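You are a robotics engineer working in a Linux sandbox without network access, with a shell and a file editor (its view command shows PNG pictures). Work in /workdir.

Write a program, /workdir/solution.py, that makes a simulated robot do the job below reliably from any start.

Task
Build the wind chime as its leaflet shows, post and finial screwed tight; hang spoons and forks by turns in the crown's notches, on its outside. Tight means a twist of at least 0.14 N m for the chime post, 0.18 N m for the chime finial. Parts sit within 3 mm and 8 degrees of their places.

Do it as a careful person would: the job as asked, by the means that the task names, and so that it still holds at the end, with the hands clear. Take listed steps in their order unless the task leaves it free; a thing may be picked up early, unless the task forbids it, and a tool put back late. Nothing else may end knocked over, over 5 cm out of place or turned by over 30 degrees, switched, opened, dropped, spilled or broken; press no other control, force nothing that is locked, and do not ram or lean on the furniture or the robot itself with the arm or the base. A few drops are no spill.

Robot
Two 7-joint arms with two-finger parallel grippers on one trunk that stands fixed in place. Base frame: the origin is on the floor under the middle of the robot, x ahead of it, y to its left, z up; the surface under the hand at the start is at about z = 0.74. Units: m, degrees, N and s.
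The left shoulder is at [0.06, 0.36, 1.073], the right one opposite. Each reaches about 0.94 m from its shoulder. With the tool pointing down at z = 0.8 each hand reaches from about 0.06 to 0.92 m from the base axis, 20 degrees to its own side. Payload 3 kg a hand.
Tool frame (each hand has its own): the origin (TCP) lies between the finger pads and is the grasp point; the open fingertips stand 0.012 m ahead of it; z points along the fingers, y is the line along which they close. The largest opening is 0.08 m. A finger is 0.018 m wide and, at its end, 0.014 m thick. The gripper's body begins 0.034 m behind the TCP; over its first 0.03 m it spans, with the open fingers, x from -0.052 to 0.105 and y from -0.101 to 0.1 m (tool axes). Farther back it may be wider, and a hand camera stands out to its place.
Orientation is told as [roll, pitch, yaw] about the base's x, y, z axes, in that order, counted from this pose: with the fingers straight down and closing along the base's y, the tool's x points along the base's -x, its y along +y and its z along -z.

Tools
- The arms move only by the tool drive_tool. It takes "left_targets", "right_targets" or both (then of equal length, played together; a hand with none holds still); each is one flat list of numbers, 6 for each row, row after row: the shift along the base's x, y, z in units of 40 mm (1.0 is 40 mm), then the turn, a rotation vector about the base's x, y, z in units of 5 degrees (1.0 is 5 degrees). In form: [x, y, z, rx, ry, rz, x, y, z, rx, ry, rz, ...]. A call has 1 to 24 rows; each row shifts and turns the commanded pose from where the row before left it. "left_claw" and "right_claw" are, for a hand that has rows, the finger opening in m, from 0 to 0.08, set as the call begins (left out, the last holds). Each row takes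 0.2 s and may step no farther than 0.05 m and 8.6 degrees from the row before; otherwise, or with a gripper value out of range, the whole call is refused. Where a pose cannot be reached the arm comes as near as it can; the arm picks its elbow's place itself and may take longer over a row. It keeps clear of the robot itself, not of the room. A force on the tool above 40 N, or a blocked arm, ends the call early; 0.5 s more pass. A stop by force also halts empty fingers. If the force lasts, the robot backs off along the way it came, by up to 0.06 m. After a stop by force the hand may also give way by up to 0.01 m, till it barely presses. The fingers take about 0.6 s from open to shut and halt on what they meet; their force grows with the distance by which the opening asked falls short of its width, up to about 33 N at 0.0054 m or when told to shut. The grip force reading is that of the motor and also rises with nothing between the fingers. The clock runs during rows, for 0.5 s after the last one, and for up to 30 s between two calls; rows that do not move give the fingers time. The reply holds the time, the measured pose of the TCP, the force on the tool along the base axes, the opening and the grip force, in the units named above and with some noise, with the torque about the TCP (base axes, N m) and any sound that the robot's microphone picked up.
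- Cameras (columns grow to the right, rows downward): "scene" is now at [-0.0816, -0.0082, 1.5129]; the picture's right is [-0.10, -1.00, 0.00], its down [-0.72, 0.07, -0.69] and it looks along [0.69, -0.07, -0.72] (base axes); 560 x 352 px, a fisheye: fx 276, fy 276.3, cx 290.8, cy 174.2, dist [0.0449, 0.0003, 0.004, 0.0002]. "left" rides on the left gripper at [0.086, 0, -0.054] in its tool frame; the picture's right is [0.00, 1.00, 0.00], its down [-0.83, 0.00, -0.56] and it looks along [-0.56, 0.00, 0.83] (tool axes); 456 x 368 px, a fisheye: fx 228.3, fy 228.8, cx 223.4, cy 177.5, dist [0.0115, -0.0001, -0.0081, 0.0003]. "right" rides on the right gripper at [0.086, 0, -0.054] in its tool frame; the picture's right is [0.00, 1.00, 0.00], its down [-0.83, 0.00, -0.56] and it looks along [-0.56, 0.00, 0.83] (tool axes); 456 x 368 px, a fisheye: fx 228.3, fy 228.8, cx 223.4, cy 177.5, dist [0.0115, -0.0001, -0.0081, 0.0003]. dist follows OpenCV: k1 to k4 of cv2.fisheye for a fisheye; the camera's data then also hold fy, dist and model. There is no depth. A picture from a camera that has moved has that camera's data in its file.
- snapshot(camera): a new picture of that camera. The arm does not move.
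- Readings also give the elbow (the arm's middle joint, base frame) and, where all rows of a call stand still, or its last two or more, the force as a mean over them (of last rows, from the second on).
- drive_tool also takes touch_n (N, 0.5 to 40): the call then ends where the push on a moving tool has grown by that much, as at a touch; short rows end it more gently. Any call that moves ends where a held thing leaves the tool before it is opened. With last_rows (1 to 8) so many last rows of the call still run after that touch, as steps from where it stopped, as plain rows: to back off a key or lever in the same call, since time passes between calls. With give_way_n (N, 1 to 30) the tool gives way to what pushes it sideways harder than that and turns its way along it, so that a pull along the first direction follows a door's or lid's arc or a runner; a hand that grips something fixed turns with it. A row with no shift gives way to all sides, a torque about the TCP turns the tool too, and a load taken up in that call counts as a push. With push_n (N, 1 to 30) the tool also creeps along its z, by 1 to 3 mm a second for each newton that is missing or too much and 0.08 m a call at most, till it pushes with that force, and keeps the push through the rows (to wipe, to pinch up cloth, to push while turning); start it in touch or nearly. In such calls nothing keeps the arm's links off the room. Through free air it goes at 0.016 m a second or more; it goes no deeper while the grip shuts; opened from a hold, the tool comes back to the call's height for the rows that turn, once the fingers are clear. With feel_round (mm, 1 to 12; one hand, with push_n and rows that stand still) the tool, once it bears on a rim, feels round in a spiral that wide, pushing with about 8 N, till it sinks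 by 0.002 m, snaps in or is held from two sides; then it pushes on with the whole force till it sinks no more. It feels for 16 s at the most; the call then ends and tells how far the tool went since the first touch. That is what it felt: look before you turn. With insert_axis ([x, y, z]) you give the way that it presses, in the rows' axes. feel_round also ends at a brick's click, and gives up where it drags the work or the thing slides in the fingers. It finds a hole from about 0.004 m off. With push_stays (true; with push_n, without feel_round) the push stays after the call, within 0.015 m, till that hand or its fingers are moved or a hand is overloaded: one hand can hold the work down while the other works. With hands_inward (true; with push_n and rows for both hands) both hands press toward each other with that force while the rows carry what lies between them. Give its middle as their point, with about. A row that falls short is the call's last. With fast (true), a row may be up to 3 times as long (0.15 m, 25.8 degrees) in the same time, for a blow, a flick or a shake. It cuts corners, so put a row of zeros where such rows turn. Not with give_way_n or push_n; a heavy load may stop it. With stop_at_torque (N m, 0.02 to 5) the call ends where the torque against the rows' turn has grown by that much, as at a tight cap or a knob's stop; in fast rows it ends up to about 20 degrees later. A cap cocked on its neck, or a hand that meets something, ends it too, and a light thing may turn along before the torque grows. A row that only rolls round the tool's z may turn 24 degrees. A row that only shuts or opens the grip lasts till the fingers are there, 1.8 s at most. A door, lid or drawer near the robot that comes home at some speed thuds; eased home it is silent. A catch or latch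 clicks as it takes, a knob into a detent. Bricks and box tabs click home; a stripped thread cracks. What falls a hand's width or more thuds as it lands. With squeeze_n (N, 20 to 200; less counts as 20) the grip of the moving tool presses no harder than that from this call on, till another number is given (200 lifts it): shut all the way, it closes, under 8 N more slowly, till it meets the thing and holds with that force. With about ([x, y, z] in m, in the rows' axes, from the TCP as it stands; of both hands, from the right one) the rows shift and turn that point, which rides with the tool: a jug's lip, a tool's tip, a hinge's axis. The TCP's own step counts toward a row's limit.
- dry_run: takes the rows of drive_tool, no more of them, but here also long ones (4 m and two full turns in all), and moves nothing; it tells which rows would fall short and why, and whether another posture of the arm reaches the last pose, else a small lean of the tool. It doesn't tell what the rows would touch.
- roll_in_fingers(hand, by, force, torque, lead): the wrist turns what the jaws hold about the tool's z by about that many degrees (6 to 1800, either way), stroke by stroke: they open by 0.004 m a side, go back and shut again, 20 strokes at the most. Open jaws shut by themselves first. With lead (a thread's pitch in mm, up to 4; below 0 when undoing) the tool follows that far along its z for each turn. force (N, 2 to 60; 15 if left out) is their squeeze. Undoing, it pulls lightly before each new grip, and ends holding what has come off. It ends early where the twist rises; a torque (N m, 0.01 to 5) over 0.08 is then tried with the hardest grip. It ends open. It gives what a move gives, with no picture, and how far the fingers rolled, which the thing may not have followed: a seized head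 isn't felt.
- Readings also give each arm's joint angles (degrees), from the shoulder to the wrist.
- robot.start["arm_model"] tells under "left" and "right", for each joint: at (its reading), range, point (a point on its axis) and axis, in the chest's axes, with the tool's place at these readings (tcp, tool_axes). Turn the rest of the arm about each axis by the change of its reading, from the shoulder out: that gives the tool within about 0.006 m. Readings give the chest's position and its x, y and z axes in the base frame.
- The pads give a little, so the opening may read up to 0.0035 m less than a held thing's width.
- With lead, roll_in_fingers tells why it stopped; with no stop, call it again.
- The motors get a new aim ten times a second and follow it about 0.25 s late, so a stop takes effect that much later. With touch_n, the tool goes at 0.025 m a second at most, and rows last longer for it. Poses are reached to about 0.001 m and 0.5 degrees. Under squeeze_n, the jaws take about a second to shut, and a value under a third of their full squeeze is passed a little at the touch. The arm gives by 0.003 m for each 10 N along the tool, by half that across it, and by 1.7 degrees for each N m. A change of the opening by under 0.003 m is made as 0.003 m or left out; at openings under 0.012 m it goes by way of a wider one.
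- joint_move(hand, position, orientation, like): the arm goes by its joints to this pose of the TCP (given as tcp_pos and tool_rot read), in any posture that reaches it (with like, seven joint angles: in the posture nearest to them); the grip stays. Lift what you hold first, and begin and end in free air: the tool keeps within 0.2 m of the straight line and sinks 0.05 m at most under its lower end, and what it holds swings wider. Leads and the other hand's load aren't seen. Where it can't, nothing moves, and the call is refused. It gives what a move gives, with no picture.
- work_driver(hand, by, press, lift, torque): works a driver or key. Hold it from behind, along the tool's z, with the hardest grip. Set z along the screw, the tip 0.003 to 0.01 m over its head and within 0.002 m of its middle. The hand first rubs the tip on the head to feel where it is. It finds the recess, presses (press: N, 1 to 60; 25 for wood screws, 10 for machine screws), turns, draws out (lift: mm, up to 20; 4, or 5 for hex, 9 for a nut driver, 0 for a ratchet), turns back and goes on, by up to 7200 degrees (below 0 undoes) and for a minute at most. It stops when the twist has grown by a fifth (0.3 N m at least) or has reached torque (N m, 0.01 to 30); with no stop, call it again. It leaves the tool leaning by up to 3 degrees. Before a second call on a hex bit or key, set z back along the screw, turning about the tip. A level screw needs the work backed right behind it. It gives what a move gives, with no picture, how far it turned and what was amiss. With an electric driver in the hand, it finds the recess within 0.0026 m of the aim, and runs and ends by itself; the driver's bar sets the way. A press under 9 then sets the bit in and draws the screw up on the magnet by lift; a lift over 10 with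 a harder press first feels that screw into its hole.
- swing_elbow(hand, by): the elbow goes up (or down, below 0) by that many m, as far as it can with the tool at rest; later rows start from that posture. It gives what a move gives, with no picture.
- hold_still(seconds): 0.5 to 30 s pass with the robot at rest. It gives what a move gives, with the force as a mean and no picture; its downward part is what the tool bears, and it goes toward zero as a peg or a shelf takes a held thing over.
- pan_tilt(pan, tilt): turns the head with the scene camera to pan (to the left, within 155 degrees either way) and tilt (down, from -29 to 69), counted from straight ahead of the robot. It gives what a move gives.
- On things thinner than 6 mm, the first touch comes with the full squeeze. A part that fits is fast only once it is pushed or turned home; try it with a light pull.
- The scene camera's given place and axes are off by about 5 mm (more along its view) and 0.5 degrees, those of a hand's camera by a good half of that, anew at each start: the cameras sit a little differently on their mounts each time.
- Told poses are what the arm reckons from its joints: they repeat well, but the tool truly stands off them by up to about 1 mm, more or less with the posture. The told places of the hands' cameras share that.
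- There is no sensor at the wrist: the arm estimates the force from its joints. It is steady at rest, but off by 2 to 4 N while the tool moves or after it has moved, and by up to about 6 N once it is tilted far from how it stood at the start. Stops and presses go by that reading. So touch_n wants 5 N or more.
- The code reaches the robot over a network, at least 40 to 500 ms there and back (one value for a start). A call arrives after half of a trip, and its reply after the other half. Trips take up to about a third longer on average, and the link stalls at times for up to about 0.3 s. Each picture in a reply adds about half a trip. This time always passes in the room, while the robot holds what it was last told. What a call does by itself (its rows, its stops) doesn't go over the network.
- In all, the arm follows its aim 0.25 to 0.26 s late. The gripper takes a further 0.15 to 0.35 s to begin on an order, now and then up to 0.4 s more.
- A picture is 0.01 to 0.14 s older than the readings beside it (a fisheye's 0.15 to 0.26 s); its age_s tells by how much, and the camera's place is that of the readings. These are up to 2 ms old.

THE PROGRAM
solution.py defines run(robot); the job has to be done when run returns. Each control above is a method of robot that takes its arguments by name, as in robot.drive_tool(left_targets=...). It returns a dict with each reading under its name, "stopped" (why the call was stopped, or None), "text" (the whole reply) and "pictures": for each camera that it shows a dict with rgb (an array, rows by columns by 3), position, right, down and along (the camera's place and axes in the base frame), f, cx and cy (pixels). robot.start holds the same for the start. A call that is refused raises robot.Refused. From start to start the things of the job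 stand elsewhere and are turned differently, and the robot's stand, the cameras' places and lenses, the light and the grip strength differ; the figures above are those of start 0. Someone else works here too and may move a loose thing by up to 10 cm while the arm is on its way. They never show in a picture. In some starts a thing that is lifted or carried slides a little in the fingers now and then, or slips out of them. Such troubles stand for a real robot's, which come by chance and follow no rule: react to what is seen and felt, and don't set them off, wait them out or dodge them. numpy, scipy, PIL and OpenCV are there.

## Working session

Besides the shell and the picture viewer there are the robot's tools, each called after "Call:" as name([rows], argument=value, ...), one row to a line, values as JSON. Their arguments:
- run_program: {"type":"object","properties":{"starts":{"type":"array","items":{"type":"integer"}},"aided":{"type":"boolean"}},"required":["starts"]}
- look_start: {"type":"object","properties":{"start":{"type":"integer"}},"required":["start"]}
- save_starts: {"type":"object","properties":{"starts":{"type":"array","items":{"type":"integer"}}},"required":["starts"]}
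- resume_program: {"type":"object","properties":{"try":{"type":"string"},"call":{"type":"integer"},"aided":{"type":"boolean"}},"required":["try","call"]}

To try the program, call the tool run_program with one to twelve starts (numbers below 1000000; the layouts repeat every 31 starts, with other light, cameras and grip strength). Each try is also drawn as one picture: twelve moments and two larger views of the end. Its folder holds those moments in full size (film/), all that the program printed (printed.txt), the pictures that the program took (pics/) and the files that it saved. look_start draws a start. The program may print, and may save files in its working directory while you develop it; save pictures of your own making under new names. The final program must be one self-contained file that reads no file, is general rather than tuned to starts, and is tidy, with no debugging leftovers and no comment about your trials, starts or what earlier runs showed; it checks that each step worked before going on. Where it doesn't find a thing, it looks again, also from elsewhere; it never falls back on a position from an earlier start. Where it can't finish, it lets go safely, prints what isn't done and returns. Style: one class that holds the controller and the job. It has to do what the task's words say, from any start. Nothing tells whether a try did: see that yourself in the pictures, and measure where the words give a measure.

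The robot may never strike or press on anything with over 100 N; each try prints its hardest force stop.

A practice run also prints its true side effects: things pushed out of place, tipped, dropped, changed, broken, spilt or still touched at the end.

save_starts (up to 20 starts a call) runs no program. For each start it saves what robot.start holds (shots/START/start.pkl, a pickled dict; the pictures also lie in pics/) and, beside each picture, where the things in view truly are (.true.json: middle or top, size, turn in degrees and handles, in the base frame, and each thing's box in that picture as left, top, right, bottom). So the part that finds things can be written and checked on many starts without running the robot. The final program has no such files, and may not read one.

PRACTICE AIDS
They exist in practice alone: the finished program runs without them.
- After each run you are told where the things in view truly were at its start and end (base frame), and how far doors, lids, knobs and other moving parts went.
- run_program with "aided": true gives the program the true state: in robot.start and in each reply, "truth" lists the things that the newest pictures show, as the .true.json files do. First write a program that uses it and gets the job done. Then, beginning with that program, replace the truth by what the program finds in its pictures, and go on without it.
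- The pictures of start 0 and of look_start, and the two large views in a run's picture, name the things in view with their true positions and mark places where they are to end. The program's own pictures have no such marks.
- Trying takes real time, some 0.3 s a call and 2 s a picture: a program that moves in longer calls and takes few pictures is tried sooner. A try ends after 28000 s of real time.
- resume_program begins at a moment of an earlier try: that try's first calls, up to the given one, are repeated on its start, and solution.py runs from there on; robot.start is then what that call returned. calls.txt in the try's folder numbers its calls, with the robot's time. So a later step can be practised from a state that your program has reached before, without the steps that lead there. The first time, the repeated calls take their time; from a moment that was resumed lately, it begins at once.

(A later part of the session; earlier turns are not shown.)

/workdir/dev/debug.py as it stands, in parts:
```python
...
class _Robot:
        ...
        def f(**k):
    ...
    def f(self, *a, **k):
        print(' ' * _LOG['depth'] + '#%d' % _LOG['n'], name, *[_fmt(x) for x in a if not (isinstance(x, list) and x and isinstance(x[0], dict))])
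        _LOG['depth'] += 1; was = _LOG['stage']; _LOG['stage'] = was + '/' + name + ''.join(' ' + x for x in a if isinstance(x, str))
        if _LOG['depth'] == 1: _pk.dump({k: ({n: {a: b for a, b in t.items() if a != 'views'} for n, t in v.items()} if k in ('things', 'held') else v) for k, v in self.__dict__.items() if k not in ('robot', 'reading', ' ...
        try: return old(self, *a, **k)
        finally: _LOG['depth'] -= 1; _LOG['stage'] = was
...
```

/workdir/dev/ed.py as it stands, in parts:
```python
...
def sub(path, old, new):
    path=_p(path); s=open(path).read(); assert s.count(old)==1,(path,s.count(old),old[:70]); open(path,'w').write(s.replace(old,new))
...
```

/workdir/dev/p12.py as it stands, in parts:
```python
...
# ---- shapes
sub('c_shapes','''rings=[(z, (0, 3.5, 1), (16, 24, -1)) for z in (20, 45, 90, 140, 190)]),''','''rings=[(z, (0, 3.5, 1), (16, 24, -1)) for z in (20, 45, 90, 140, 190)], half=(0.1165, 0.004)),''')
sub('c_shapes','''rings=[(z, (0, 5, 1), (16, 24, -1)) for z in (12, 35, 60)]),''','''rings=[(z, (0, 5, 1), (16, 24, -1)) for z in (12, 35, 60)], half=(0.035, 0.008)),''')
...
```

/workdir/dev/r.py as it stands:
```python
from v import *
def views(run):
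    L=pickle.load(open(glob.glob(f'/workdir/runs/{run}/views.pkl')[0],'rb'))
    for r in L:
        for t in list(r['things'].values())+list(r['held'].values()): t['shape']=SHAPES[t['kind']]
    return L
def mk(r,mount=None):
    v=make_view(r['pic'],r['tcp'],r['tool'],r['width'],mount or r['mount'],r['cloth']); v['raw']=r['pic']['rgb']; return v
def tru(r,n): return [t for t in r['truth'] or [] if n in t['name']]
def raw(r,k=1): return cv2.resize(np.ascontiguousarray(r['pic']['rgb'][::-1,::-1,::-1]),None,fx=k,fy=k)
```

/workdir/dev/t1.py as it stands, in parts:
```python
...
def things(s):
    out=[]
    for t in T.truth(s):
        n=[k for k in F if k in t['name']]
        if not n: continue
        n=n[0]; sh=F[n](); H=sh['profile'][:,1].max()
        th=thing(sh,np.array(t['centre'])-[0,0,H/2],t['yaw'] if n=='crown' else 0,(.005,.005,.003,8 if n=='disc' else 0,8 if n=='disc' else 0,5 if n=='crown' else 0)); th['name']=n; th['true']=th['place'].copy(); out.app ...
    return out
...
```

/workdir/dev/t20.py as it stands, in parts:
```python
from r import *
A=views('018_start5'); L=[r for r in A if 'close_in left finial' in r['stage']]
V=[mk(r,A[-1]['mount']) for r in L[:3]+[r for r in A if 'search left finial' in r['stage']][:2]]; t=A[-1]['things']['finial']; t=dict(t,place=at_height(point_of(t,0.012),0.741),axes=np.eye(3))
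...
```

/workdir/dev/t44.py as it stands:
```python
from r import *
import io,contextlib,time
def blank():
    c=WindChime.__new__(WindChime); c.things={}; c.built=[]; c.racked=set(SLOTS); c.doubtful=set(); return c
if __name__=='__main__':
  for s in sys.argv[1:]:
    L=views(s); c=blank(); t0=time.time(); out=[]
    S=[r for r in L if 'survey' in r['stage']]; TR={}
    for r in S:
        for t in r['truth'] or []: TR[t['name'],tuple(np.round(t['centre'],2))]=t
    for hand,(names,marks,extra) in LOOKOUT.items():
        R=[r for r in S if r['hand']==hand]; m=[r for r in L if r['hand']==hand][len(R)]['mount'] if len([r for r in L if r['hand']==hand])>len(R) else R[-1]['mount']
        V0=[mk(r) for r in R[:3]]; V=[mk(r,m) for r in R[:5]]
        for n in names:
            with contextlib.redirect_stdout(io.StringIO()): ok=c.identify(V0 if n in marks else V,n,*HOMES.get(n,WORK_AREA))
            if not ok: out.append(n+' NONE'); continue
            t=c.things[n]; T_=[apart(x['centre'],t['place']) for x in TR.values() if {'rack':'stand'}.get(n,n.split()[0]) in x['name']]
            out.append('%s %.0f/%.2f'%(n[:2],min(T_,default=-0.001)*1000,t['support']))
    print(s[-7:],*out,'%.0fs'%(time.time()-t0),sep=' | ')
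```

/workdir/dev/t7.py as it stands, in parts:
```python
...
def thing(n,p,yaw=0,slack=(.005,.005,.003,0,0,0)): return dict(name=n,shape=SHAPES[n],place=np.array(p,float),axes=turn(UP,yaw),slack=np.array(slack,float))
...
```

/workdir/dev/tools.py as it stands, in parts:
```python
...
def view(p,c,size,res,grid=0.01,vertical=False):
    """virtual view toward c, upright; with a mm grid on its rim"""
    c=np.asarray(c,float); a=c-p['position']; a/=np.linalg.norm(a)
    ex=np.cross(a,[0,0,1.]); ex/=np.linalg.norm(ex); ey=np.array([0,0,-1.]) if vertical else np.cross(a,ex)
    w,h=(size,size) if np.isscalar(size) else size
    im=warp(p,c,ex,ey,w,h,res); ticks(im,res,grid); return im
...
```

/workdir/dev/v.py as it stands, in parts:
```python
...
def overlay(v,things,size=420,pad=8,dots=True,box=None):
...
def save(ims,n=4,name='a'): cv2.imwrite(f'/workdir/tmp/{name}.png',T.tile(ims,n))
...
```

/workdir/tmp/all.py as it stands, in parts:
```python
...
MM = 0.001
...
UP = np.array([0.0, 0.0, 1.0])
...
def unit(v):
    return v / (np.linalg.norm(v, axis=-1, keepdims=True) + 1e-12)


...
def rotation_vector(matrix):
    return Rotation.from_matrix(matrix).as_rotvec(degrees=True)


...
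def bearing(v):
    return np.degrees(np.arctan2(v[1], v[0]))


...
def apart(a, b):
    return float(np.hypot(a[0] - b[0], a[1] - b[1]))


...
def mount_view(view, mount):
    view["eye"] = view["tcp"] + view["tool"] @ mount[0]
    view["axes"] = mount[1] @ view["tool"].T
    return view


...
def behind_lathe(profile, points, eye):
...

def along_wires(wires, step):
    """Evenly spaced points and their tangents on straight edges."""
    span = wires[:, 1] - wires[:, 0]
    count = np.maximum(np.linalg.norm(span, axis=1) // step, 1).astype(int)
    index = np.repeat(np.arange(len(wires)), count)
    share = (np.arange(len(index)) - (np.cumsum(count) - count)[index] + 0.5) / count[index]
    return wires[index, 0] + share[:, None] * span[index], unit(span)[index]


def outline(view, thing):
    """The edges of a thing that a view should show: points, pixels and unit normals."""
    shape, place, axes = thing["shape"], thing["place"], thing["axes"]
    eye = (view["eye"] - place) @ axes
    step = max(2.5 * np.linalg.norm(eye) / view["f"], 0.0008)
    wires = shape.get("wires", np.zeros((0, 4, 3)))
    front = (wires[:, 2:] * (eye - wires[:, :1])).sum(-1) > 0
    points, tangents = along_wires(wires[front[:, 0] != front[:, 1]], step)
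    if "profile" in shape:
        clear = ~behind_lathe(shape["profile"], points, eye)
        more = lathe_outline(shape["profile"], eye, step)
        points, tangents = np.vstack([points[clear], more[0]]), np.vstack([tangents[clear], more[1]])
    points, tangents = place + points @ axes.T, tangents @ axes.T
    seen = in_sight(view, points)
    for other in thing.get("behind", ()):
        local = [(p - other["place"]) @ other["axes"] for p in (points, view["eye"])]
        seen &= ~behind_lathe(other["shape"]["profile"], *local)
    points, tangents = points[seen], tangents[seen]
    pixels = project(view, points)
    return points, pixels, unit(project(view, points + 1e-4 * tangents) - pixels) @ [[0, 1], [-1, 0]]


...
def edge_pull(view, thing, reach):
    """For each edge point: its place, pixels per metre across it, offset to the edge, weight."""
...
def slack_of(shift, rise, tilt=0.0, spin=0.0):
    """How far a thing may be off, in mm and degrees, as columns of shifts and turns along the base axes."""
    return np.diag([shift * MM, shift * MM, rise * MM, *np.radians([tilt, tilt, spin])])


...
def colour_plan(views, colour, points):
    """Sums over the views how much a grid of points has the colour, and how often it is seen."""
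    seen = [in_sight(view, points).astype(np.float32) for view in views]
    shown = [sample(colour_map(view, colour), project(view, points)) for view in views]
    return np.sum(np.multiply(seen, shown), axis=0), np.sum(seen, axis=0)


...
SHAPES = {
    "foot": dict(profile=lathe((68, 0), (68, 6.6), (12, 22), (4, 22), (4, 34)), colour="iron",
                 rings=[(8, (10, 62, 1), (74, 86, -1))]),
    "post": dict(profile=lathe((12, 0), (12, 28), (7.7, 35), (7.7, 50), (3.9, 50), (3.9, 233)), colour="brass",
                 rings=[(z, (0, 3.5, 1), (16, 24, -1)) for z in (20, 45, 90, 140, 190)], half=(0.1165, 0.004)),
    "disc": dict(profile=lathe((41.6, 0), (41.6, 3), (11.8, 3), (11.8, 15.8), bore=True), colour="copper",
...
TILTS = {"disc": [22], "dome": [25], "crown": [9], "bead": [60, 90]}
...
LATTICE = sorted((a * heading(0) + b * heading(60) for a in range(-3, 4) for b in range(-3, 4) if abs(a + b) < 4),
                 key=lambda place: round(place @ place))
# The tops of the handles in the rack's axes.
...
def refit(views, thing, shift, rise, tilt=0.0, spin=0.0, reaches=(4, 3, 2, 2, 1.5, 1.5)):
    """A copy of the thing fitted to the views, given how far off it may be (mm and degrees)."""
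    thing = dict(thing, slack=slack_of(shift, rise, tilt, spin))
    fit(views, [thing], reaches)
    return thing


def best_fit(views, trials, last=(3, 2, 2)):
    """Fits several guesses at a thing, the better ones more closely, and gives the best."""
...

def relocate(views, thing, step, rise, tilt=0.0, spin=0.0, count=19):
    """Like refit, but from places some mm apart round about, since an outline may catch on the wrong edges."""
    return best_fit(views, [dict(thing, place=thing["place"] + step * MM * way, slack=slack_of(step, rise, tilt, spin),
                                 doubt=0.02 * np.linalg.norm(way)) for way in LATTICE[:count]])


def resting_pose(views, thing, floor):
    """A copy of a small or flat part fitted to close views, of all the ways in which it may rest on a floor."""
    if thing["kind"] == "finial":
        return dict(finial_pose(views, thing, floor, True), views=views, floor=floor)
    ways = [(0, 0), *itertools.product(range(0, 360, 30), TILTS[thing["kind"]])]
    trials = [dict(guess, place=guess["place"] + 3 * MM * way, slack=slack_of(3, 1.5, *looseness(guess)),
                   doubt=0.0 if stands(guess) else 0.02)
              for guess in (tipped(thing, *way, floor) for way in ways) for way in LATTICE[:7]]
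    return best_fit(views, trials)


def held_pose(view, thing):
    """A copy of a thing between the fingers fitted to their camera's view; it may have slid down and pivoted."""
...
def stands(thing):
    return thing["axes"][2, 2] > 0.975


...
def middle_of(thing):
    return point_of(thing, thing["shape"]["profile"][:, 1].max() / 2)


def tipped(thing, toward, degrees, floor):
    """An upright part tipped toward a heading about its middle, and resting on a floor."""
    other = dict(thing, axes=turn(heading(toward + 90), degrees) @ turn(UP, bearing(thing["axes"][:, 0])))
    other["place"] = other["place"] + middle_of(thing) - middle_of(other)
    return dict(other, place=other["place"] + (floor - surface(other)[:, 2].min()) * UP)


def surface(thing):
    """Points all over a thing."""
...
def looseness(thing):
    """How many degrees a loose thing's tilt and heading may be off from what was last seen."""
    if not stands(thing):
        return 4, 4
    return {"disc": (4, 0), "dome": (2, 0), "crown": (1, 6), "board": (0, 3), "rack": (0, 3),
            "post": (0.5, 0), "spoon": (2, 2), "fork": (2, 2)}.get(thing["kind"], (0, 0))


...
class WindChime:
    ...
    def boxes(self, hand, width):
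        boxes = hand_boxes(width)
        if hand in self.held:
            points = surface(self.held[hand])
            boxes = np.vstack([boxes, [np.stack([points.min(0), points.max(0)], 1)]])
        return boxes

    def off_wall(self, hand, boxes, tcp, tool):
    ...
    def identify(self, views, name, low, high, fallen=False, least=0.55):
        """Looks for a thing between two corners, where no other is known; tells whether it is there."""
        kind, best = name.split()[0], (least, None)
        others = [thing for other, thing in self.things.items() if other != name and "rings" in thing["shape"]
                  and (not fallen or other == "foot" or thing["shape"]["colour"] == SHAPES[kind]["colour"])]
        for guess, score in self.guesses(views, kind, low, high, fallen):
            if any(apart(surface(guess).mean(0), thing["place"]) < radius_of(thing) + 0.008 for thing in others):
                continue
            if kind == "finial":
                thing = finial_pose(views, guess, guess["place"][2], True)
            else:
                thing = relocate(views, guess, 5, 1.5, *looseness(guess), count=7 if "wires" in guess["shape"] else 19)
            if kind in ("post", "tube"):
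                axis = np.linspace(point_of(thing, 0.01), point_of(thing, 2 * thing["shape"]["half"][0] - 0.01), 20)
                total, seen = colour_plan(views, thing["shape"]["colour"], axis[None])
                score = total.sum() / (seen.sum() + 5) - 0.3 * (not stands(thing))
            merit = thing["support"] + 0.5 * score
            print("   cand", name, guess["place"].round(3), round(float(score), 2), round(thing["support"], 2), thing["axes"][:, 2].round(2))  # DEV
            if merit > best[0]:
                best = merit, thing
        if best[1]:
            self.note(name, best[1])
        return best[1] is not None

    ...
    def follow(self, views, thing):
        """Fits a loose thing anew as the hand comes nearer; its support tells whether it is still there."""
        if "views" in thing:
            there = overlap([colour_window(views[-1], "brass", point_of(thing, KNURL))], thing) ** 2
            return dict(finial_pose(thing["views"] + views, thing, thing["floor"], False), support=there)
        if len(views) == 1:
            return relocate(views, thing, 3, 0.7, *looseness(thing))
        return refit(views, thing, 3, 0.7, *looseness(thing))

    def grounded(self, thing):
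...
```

```bash
cd /workdir && cp -r src src_031 && cd dev && cat ed.py && python - <<'E'
from ed import *
# occlusion by rims
sub('b_see','''def along_wires(wires, step):''','''def hidden_by(thing, points, eye):
    """Tells which points lie behind a turned body, or in line with its rim."""
    shape = thing["shape"]
    points, eye = ((place - thing["place"]) @ thing["axes"] for place in (points, eye))
    rim = along_wires(shape["wires"], 0.008)[0] - eye if "wires" in shape else np.zeros((0, 3))
    in_line = unit(points - eye) @ unit(rim).T > np.cos(0.007 / np.linalg.norm(rim, axis=1))
    return behind_lathe(shape["profile"], points, eye) | in_line.any(1)


def along_wires(wires, step):''')
sub('b_see','''        local = [(p - other["place"]) @ other["axes"] for p in (points, view["eye"])]
        seen &= ~behind_lathe(other["shape"]["profile"], *local)
''','''        seen &= ~hidden_by(other, points, view["eye"])
''')
sub('d_room','''def relocate(views, thing, step, rise, tilt=0.0, spin=0.0, count=19):
    """Like refit, but from places some mm apart round about, since an outline may catch on the wrong edges."""
    return best_fit(views, [dict(thing, place=thing["place"] + step * MM * way, slack=slack_of(step, rise, tilt, spin),
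                                 doubt=0.02 * np.linalg.norm(way)) for way in LATTICE[:count]])
''','''def relocate(views, thing, step, rise, tilt=0.0, spin=0.0, count=19, lifts=(0,)):
    """Like refit, but from places some mm apart round about, since an outline may catch on the wrong edges."""
    return best_fit(views, [dict(thing, place=thing["place"] + MM * (step * way + lift * UP),
                                 slack=slack_of(step, rise, tilt, spin), doubt=0.02 * np.linalg.norm(way))
                            for way in LATTICE[:count] for lift in lifts])
''')
sub('d_room','''    ways = [(0, 0), *itertools.product(range(0, 360, 30), TILTS[thing["kind"]])]
    trials = [dict(guess, place=guess["place"] + 3 * MM * way, slack=slack_of(3, 1.5, *looseness(guess)),
                   doubt=0.0 if stands(guess) else 0.02)
              for guess in (tipped(thing, *way, floor) for way in ways) for way in LATTICE[:7]]
    return best_fit(views, trials)
''','''    upright = tipped(thing, 0, 0, floor)
    others = [tipped(thing, *way, floor) for way in itertools.product(range(0, 360, 30), TILTS[thing["kind"]])]
    trials = [dict(guess, place=guess["place"] + MM * (3 * way + 1.5 * UP), slack=slack_of(3, 1.5, *looseness(guess)), doubt=0)
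              for guess in others for way in LATTICE[:7]]
    return max(relocate(views, upright, 2, 1.5, *looseness(upright), lifts=(0, 2.5)), best_fit(views, trials),
               key=lambda other: other["support"] + 0.03 * stands(other))


def tint(view, thing):
    """How much of a turned body's place in a view has its colour."""
    points = surface(thing)
    points = points[~hidden_by(dict(thing, shape=dict(profile=thing["shape"]["profile"])), points, view["eye"])]
    inward = np.cross(np.cross(points - thing["place"], thing["axes"][:, 2]), thing["axes"][:, 2])
    total, seen = colour_plan([view], thing["shape"]["colour"], (points + 0.002 * unit(inward))[None])
    return total.sum() / (seen.sum() + 1)
''')
sub('e_robot','''        if len(views) == 1:
            return relocate(views, thing, 3, 0.7, *looseness(thing))
        return refit(views, thing, 3, 0.7, *looseness(thing))
''','''        if len(views) == 1:
            return relocate(views, thing, 3, 0.7, *looseness(thing))
        return relocate(views, thing, 2, 0.7, *looseness(thing), count=7, lifts=(0, -2.5, 2.5))
''')
sub('e_robot','''        others = [thing for other, thing in self.things.items() if other != name and "rings" in thing["shape"]
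''','''        others = [thing for other, thing in self.things.items()
                  if other != name and "rings" in thing["shape"] and "rings" in SHAPES[kind]
''')
sub('e_robot','''            points = surface(self.held[hand])
            boxes = np.vstack([boxes, [np.stack([points.min(0), points.max(0)], 1)]])
''','''            points = surface(self.held[hand])
            slices = [points[points[:, 0] // 0.025 == k] for k in np.unique(points[:, 0] // 0.025)]
            boxes = np.vstack([boxes, [np.stack([part.min(0), part.max(0)], 1) for part in slices]])
''')
sub('c_shapes','key=lambda place: round(place @ place))','key=lambda place: (round(place @ place), -place[0]))')
E
cat > t51.py <<'E'
from r import *
from t44 import blank
import time
# replay close_in fits
c=blank(); out={}
for run in sorted(glob.glob('/workdir/runs/03[01]_start*'))[int(sys.argv[1])::2]:
    L=views(run.split('/')[-1]); i=0
    while i<len(L):
        st=L[i]['stage']; last=st.split('/')[-1]
        if not last.startswith('close_in') or 'finial' in last or not L[i]['truth']: i+=1; continue
        name=' '.join(last.split()[2:]); t=L[i]['things'][name]; V=[]; j=i; S=[]
        while j<len(L) and L[j]['stage']==st and j<i+3:
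            V.append(mk(L[j])); t=c.follow(V,t); S.append(t['support']); j+=1
        T_=[x for r in L[i:j] for x in tru(r,name.split()[0])]
        if T_ and stands(t):
            x=min(T_,key=lambda x:apart(x['centre'],t['place'])); d=(t['place']-np.r_[x['centre'][:2],x['foot_top_z'][name[:4] in('spoo','fork')]])*1000
            out.setdefault(name.split()[0],[]).append([*d,min(S)])
            if (np.hypot(*d[:2])>2.2 and name[:4] not in('spoo','fork')) or min(S)<0.38: print(run[-11:],i,name,d.round(1),np.round(S,2))
        i=j
for k,a in out.items(): print(k,len(a),np.mean(a,0).round(2),np.std(a,0).round(2),np.min(a,0).round(2))
E
time (python t51.py 0 > ../tmp/o0 & python t51.py 1 > ../tmp/o1; wait); cat ../tmp/o0 ../tmp/o1
```

```text
import re,glob
def _p(path): return glob.glob('/workdir/src/'+path.replace('.py','')+'*.py')[0]
def sub(path, old, new):
    path=_p(path); s=open(path).read(); assert s.count(old)==1,(path,s.count(old),old[:70]); open(path,'w').write(s.replace(old,new))
def method(path, name, new):
    """replace a whole method (or function) by name"""
    path=_p(path); s=open(path).read()
    m=re.search(r'^( *)def %s\(' % name, s, re.M); ind=m.group(1)
    e=re.compile(r'^(?: {0,%d})\S' % len(ind), re.M).search(s, s.index('\n', m.start())+1)
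    end=e.start() if e else len(s)
    tail=s[m.start():end]; blanks=tail[len(tail.rstrip('\n')):]
    open(path,'w').write(s[:m.start()]+(new.strip('\n')+blanks if new.strip() else '')+s[end:])
030_start14 25 post [-2.4 -0.   0.6] [0.64 0.64 0.65]
030_start18 64 bead 1 [-2.4 -0.7  2.2] [0.61 0.61 0.62]
030_start20 94 dome [-2.9 -0.3  3.7] [0.37]
030_start24 66 disc [ 5.7 -6.5  7.1] [0.31]
030_start24 75 disc [ 3.8 -3.   8. ] [0.3]
030_start24 78 disc [ 3.1 -5.4  9.1] [0.3]
/031_start0 71 bead 2 [-2.6  0.6  3.6] [0.55 0.55 0.52]
foot 16 [-0.35 -0.2   0.92  0.58] [0.5  0.56 0.42 0.04] [-1.41 -1.12  0.3   0.5 ]
post 11 [-0.94  0.02 -2.19  0.65] [0.78 0.42 1.51 0.03] [-2.44 -0.74 -4.02  0.6 ]
disc 15 [ 0.49 -0.73  4.22  0.55] [2.02 2.25 3.59 0.13] [-1.19 -6.49  0.93  0.3 ]
tube 11 [-0.58  0.03  1.5   0.67] [0.36 0.51 0.47 0.02] [-1.14 -0.81  0.57  0.64]
bead 19 [-0.56  0.5   2.02  0.57] [0.82 0.71 0.43 0.03] [-2.62 -1.13  1.46  0.52]
crown 9 [0.21 0.19 0.46 0.56] [0.28 0.35 0.23 0.04] [-0.24 -0.7  -0.    0.51]
dome 17 [-0.82  0.26  1.53  0.52] [0.7  0.53 0.85 0.07] [-2.88 -1.24 -0.62  0.37]
spoon 20 [-4.26  0.78 -0.78  0.6 ] [0.64 1.54 1.   0.05] [-5.76 -1.28 -3.02  0.5 ]
fork 20 [-4.89  1.   -0.24  0.6 ] [1.12 1.74 0.91 0.03] [-6.86 -1.23 -1.94  0.52]
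030_start17 79 dome [-11.9 -30.   -0.2] [0.21]
030_start25 71 bead 2 [-2.6  0.2  2.5] [0.56 0.55 0.54]
/031_start1 39 disc [-53.2  14.9  -0.5] [0.21]
foot 12 [-0.22 -0.08  0.42  0.58] [0.37 0.42 0.59 0.05] [-1.06 -0.85 -1.29  0.47]
post 12 [-0.46 -0.18 -2.89  0.63] [0.88 0.51 1.78 0.03] [-1.88 -0.8  -7.14  0.59]
disc 13 [-4.75  0.88  2.48  0.59] [13.99  4.04  1.88  0.12] [-53.19  -0.79  -0.46   0.21]
tube 8 [-0.67 -0.13  2.    0.66] [0.41 0.43 0.42 0.03] [-1.53 -0.96  1.22  0.62]
bead 20 [-0.71 -0.01  2.56  0.55] [0.73 0.42 0.79 0.04] [-2.63 -1.    0.29  0.45]
crown 8 [ 0.09 -0.25  0.86  0.52] [0.39 0.38 0.26 0.05] [-0.61 -1.11  0.48  0.47]
dome 10 [-1.71 -2.98  1.83  0.51] [3.43 9.03 0.81 0.12] [-11.92 -30.    -0.18   0.21]
spoon 29 [-4.34  0.52 -0.54  0.54] [0.86 0.78 0.89 0.08] [-5.85 -0.79 -2.35  0.39]
fork 24 [-4.57  0.27 -0.86  0.58] [0.68 0.95 0.86 0.03] [-6.08 -1.01 -2.48  0.53]
real	1m18.057s
user	2m34.183s
sys	0m0.647s
```

```bash
cd /workdir/dev && cat > t48.py <<'E'
from r import *
from t44 import blank
c=blank(); ims=[]
for run,i,name in (('031_start0',71,'bead 2'),('030_start18',64,'bead 1'),('030_start25',71,'bead 2')):
    L=views(run); t=L[i]['things'][name]; V=[]
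    for j in range(i,i+3): V.append(mk(L[j])); t=c.follow(V,t)
    print(t['place'],[(x['centre'],x['tilt']) for x in tru(L[i],'bead')],bearing(L[i]['tool'][:,1])-90,L[i]['mount'][0])
    ims+=[overlay(v,[t],size=300,pad=14) for v in V]
    r=L[i+3]; h=r['held']['left']; v=mk(r); ht=dict(h,place=r['tcp']+r['tool']@h['place'],axes=r['tool']@h['axes']); f=held_pose(v,ht)
    print(' held',(f['place']-ht['place'])*1000,f['axes'][:,2],f['support'],middle_of(f),[(x['centre'],x['tilt']) for x in tru(r,'bead')])
    ims.append(overlay(v,[f],size=300,pad=14))
save(ims,4)
E
python t48.py | head -12
```

```text
[0.6644 0.3276 0.7436] [([0.606, -0.08, 0.908], 0), ([0.667, 0.327, 0.75], 0)] -2.8999999999999915 [ 0.0815 -0.0001 -0.0534]
 held [ 0.3713 -0.3761 -0.7568] [ 0.0136 -0.0071  0.9999] 0.5254940204545947 [0.6342 0.1081 0.7826] [([0.606, -0.08, 0.908], 0), ([0.636, 0.107, 0.78], 0)]
[0.5306 0.3623 0.7422] [([0.629, 0.309, 0.758], 0), ([0.533, 0.363, 0.75], 180)] 0.7999999999999972 [ 0.0817 -0.0011 -0.0537]
 held [ 0.2721 -0.0871 -0.3214] [ 0.0067 -0.0067  1.    ] 0.6136989337177139 [0.5571 0.2356 0.7816] [([0.629, 0.309, 0.758], 0), ([0.559, 0.236, 0.78], 179)]
[0.6884 0.3672 0.7425] [([0.691, 0.367, 0.75], 0), ([0.604, -0.03, 0.908], 0)] 0.6001745330138135 [ 0.0831 -0.0018 -0.0574]
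 held [ 0.4552 -0.2659 -0.2842] [0.0115 0.0022 0.9999] 0.6064546998788648 [0.6446 0.1567 0.8924] [([0.646, 0.156, 0.89], 0), ([0.604, -0.03, 0.908], 0)]
```

View /workdir/tmp/a.png

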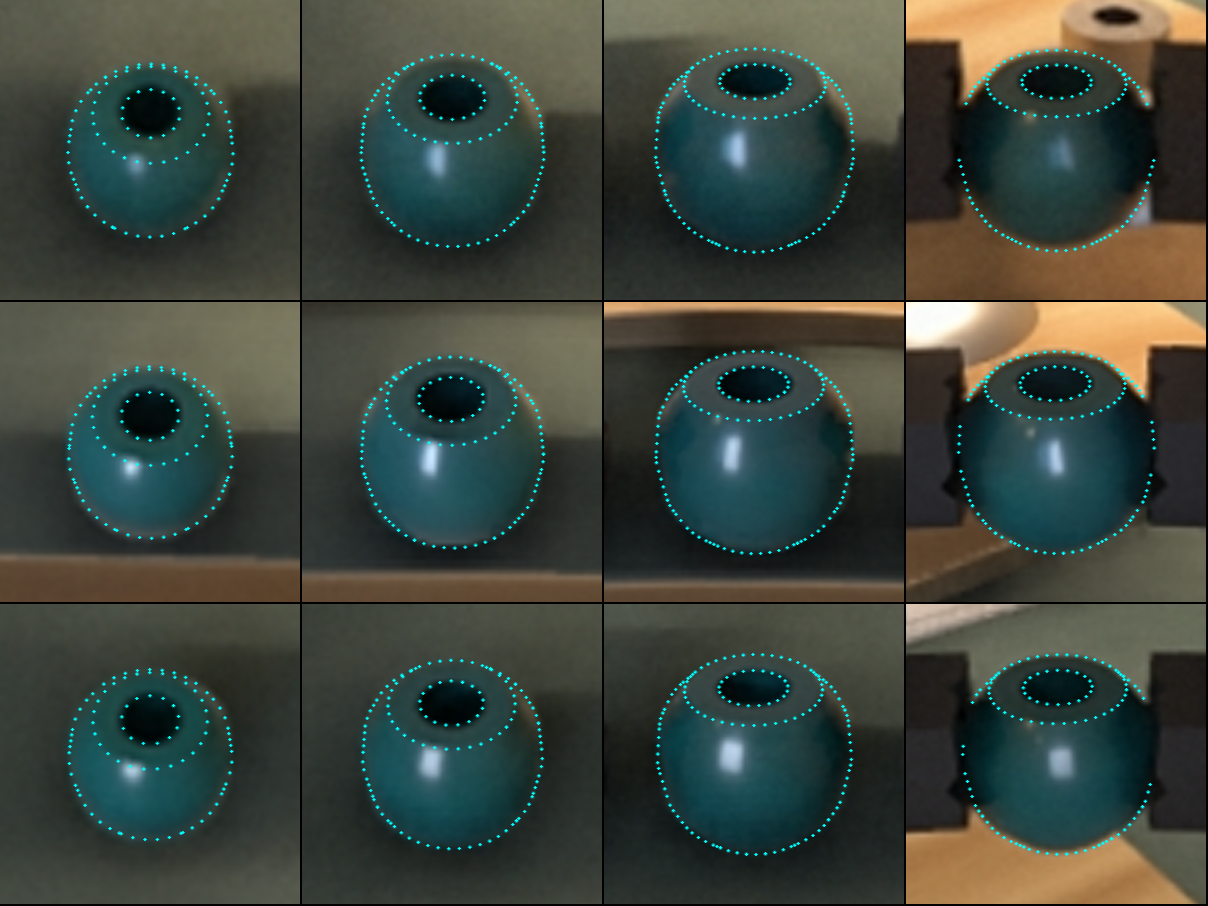

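```bash
cd /workdir/dev && cat > t52.py <<'E'
from r import *
import pickle
def multi(groups,mount,reaches=(3,3,2,2,1.5,1.5,1.5)):
    # groups: (views, thing); joint mount fit
    for reach in reaches:
        H=np.diag(1/np.r_[[6*MM]*3,[np.radians(1)]*3]**2); g=np.zeros(6); sol=[]
        for V,t in groups:
            A=np.zeros((12,12)); b=np.zeros(12)
            for v in V:
                mount_view(v,mount); P,G,o,m=edge_pull(v,t,reach)
                if not len(P): continue
                J=np.c_[G,np.cross(P-t['place'],G),-G@v['tool'],-np.cross(P-v['eye'],G)@v['tool']]; w=m*150/(len(P)+50)
                A+=J.T@(J*w[:,None]); b+=J.T@(w*o)
            pr=1/t['sig']**2; A[:6,:6]+=np.diag(pr); b[:3]-=pr[:3]*(t['place']-t['p0'])
            I=np.linalg.inv(A[:6,:6]); H+=A[6:,6:]-A[6:,:6]@I@A[:6,6:]; g+=b[6:]-A[6:,:6]@I@b[:6]; sol.append((I,A,b))
        d=np.linalg.solve(H,g)
        for (V,t),(I,A,b) in zip(groups,sol):
            e=I@(b[:6]-A[:6,6:]@d); t['place']=t['place']+e[:3]; t['axes']=cv2.Rodrigues(e[3:])[0]@t['axes']
        mount=[mount[0]+d[:3],mount[1]@cv2.Rodrigues(d[3:])[0].T]
    return mount
if __name__=='__main__':
  out={}
  for run in sorted(glob.glob('/workdir/runs/03[01]_start*')):
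    run=run.split('/')[-1]; L=views(run); G=[]; m0=None
    for i,r in enumerate(L):
        last=r['stage'].split('/')[-1]
        if last.startswith('close_in left') and L[i-1]['stage']!=r['stage'] and last.split()[2] in('disc','tube','bead','dome','crown') and i+2<len(L) and L[i+2]['stage']==r['stage']:
            name=' '.join(last.split()[2:]); t=dict(L[i+2]['things'][name]); T_=[x for q in L[i:i+3] for x in tru(q,name.split()[0]) if apart(x['centre'],t['place'])<0.005 and x['tilt']%180==0]
            if not T_: continue
            t['place']=t['p0']=np.r_[T_[0]['centre'][:2],T_[0]['foot_top_z'][0]]; t['sig']=np.r_[.5*MM,.5*MM,.3*MM,1e-3,1e-3,.05]
            G.append(([mk(q) for q in L[i:i+3]],t)); m0=r['mount']
    if len(G)<4: continue
    S=[r for r in L if r['stage']=='/survey' and r['hand']=='left']
    for name in('crown','tube'):
        t=dict(L[len(S)]['things'][name]); T_=[x for q in S for x in tru(q,name)]
        t['place']=t['p0']=np.r_[T_[0]['centre'][:2],T_[0]['foot_top_z'][0]]; t['sig']=np.r_[.5*MM,.5*MM,.3*MM,1e-3,1e-3,.05]; G.append(([mk(q) for q in S],t))
    m=multi(G,list(m0),(5,4,3,3,2,2,1.5,1.5,1.5)); out[run]=m
    print(run[-11:],len(G),(m[0]*1000).round(1),((m0[0]-m[0])*1000).round(1),rotation_vector(m0[1].T@m[1]).round(2))
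  pickle.dump(out,open('../tmp/true_mounts.pkl','wb'))
E
python t52.py; python -c "
from r import *
print(tru(views('031_start0')[1],'foot'))"
```

```text
030_start16 8 [ 84.5   0.8 -52.4] [-0.6  0.3 -2.2] [0.   0.52 0.01]
030_start17 8 [ 87.9   3.6 -57.8] [-0.6 -0.9 -2.8] [-0.18  0.51  0.22]
030_start18 9 [ 81.3  -1.4 -52.6] [ 0.5  0.4 -1.1] [0.12 0.18 0.62]
030_start19 8 [ 86.3   1.5 -52.8] [ 0.1 -0.5 -2.4] [-0.05  0.48 -0.04]
030_start20 7 [ 87.2  -0.2 -56.5] [-0.8  0.3 -2. ] [-0.04  0.56  0.2 ]
030_start21 6 [ 87.4  -1.3 -59.9] [ 0.4  0.1 -2.4] [0.04 0.26 0.2 ]
030_start22 8 [ 83.9   1.4 -54.7] [-0.4  0.6 -2. ] [0.08 0.5  0.17]
030_start23 9 [ 86.6  -1.3 -55.7] [-1.1 -0.3 -2.8] [-0.25  0.67  0.49]
030_start25 7 [ 83.7  -1.9 -56.1] [-0.7  0.1 -1.4] [-0.07  0.54  0.23]
031_start0 8 [ 81.5   0.  -51.6] [ 0.1 -0.1 -1.7] [-0.13  0.36  0.06]
031_start1 9 [ 88.1  -1.2 -54.4] [-0.5  0.3 -2.1] [-0.05  0.35  0.17]
031_start20 7 [ 87.6  -0.5 -56.5] [-1.2  0.6 -2.1] [0.11 0.64 0.2 ]
031_start21 8 [ 88.1  -1.  -60.1] [-0.2 -0.1 -1.9] [-0.05  0.3   0.02]
031_start24 6 [ 84.3   0.3 -56.1] [-0.8  0.3 -2.1] [-0.06  0.59  0.12]
031_start27 8 [ 85.5   0.4 -48.8] [-0.7  0.2 -1.8] [ 0.01  0.53 -0.02]
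031_start28 10 [ 83.9   2.7 -52.4] [-0.8  0.  -2.5] [-0.09  0.52  0.22]
031_start29 6 [ 86.8  -0.6 -53.6] [-0.7  0.3 -1.8] [0.05 0.54 0.12]
[{'name': 'chime foot', 'centre': [0.718, -0.135, 0.757], 'size': [0.136, 0.136, 0.034], 'yaw': 70.0, 'tilt': 0, 'foot_top_z': [0.74, 0.774]}]
```

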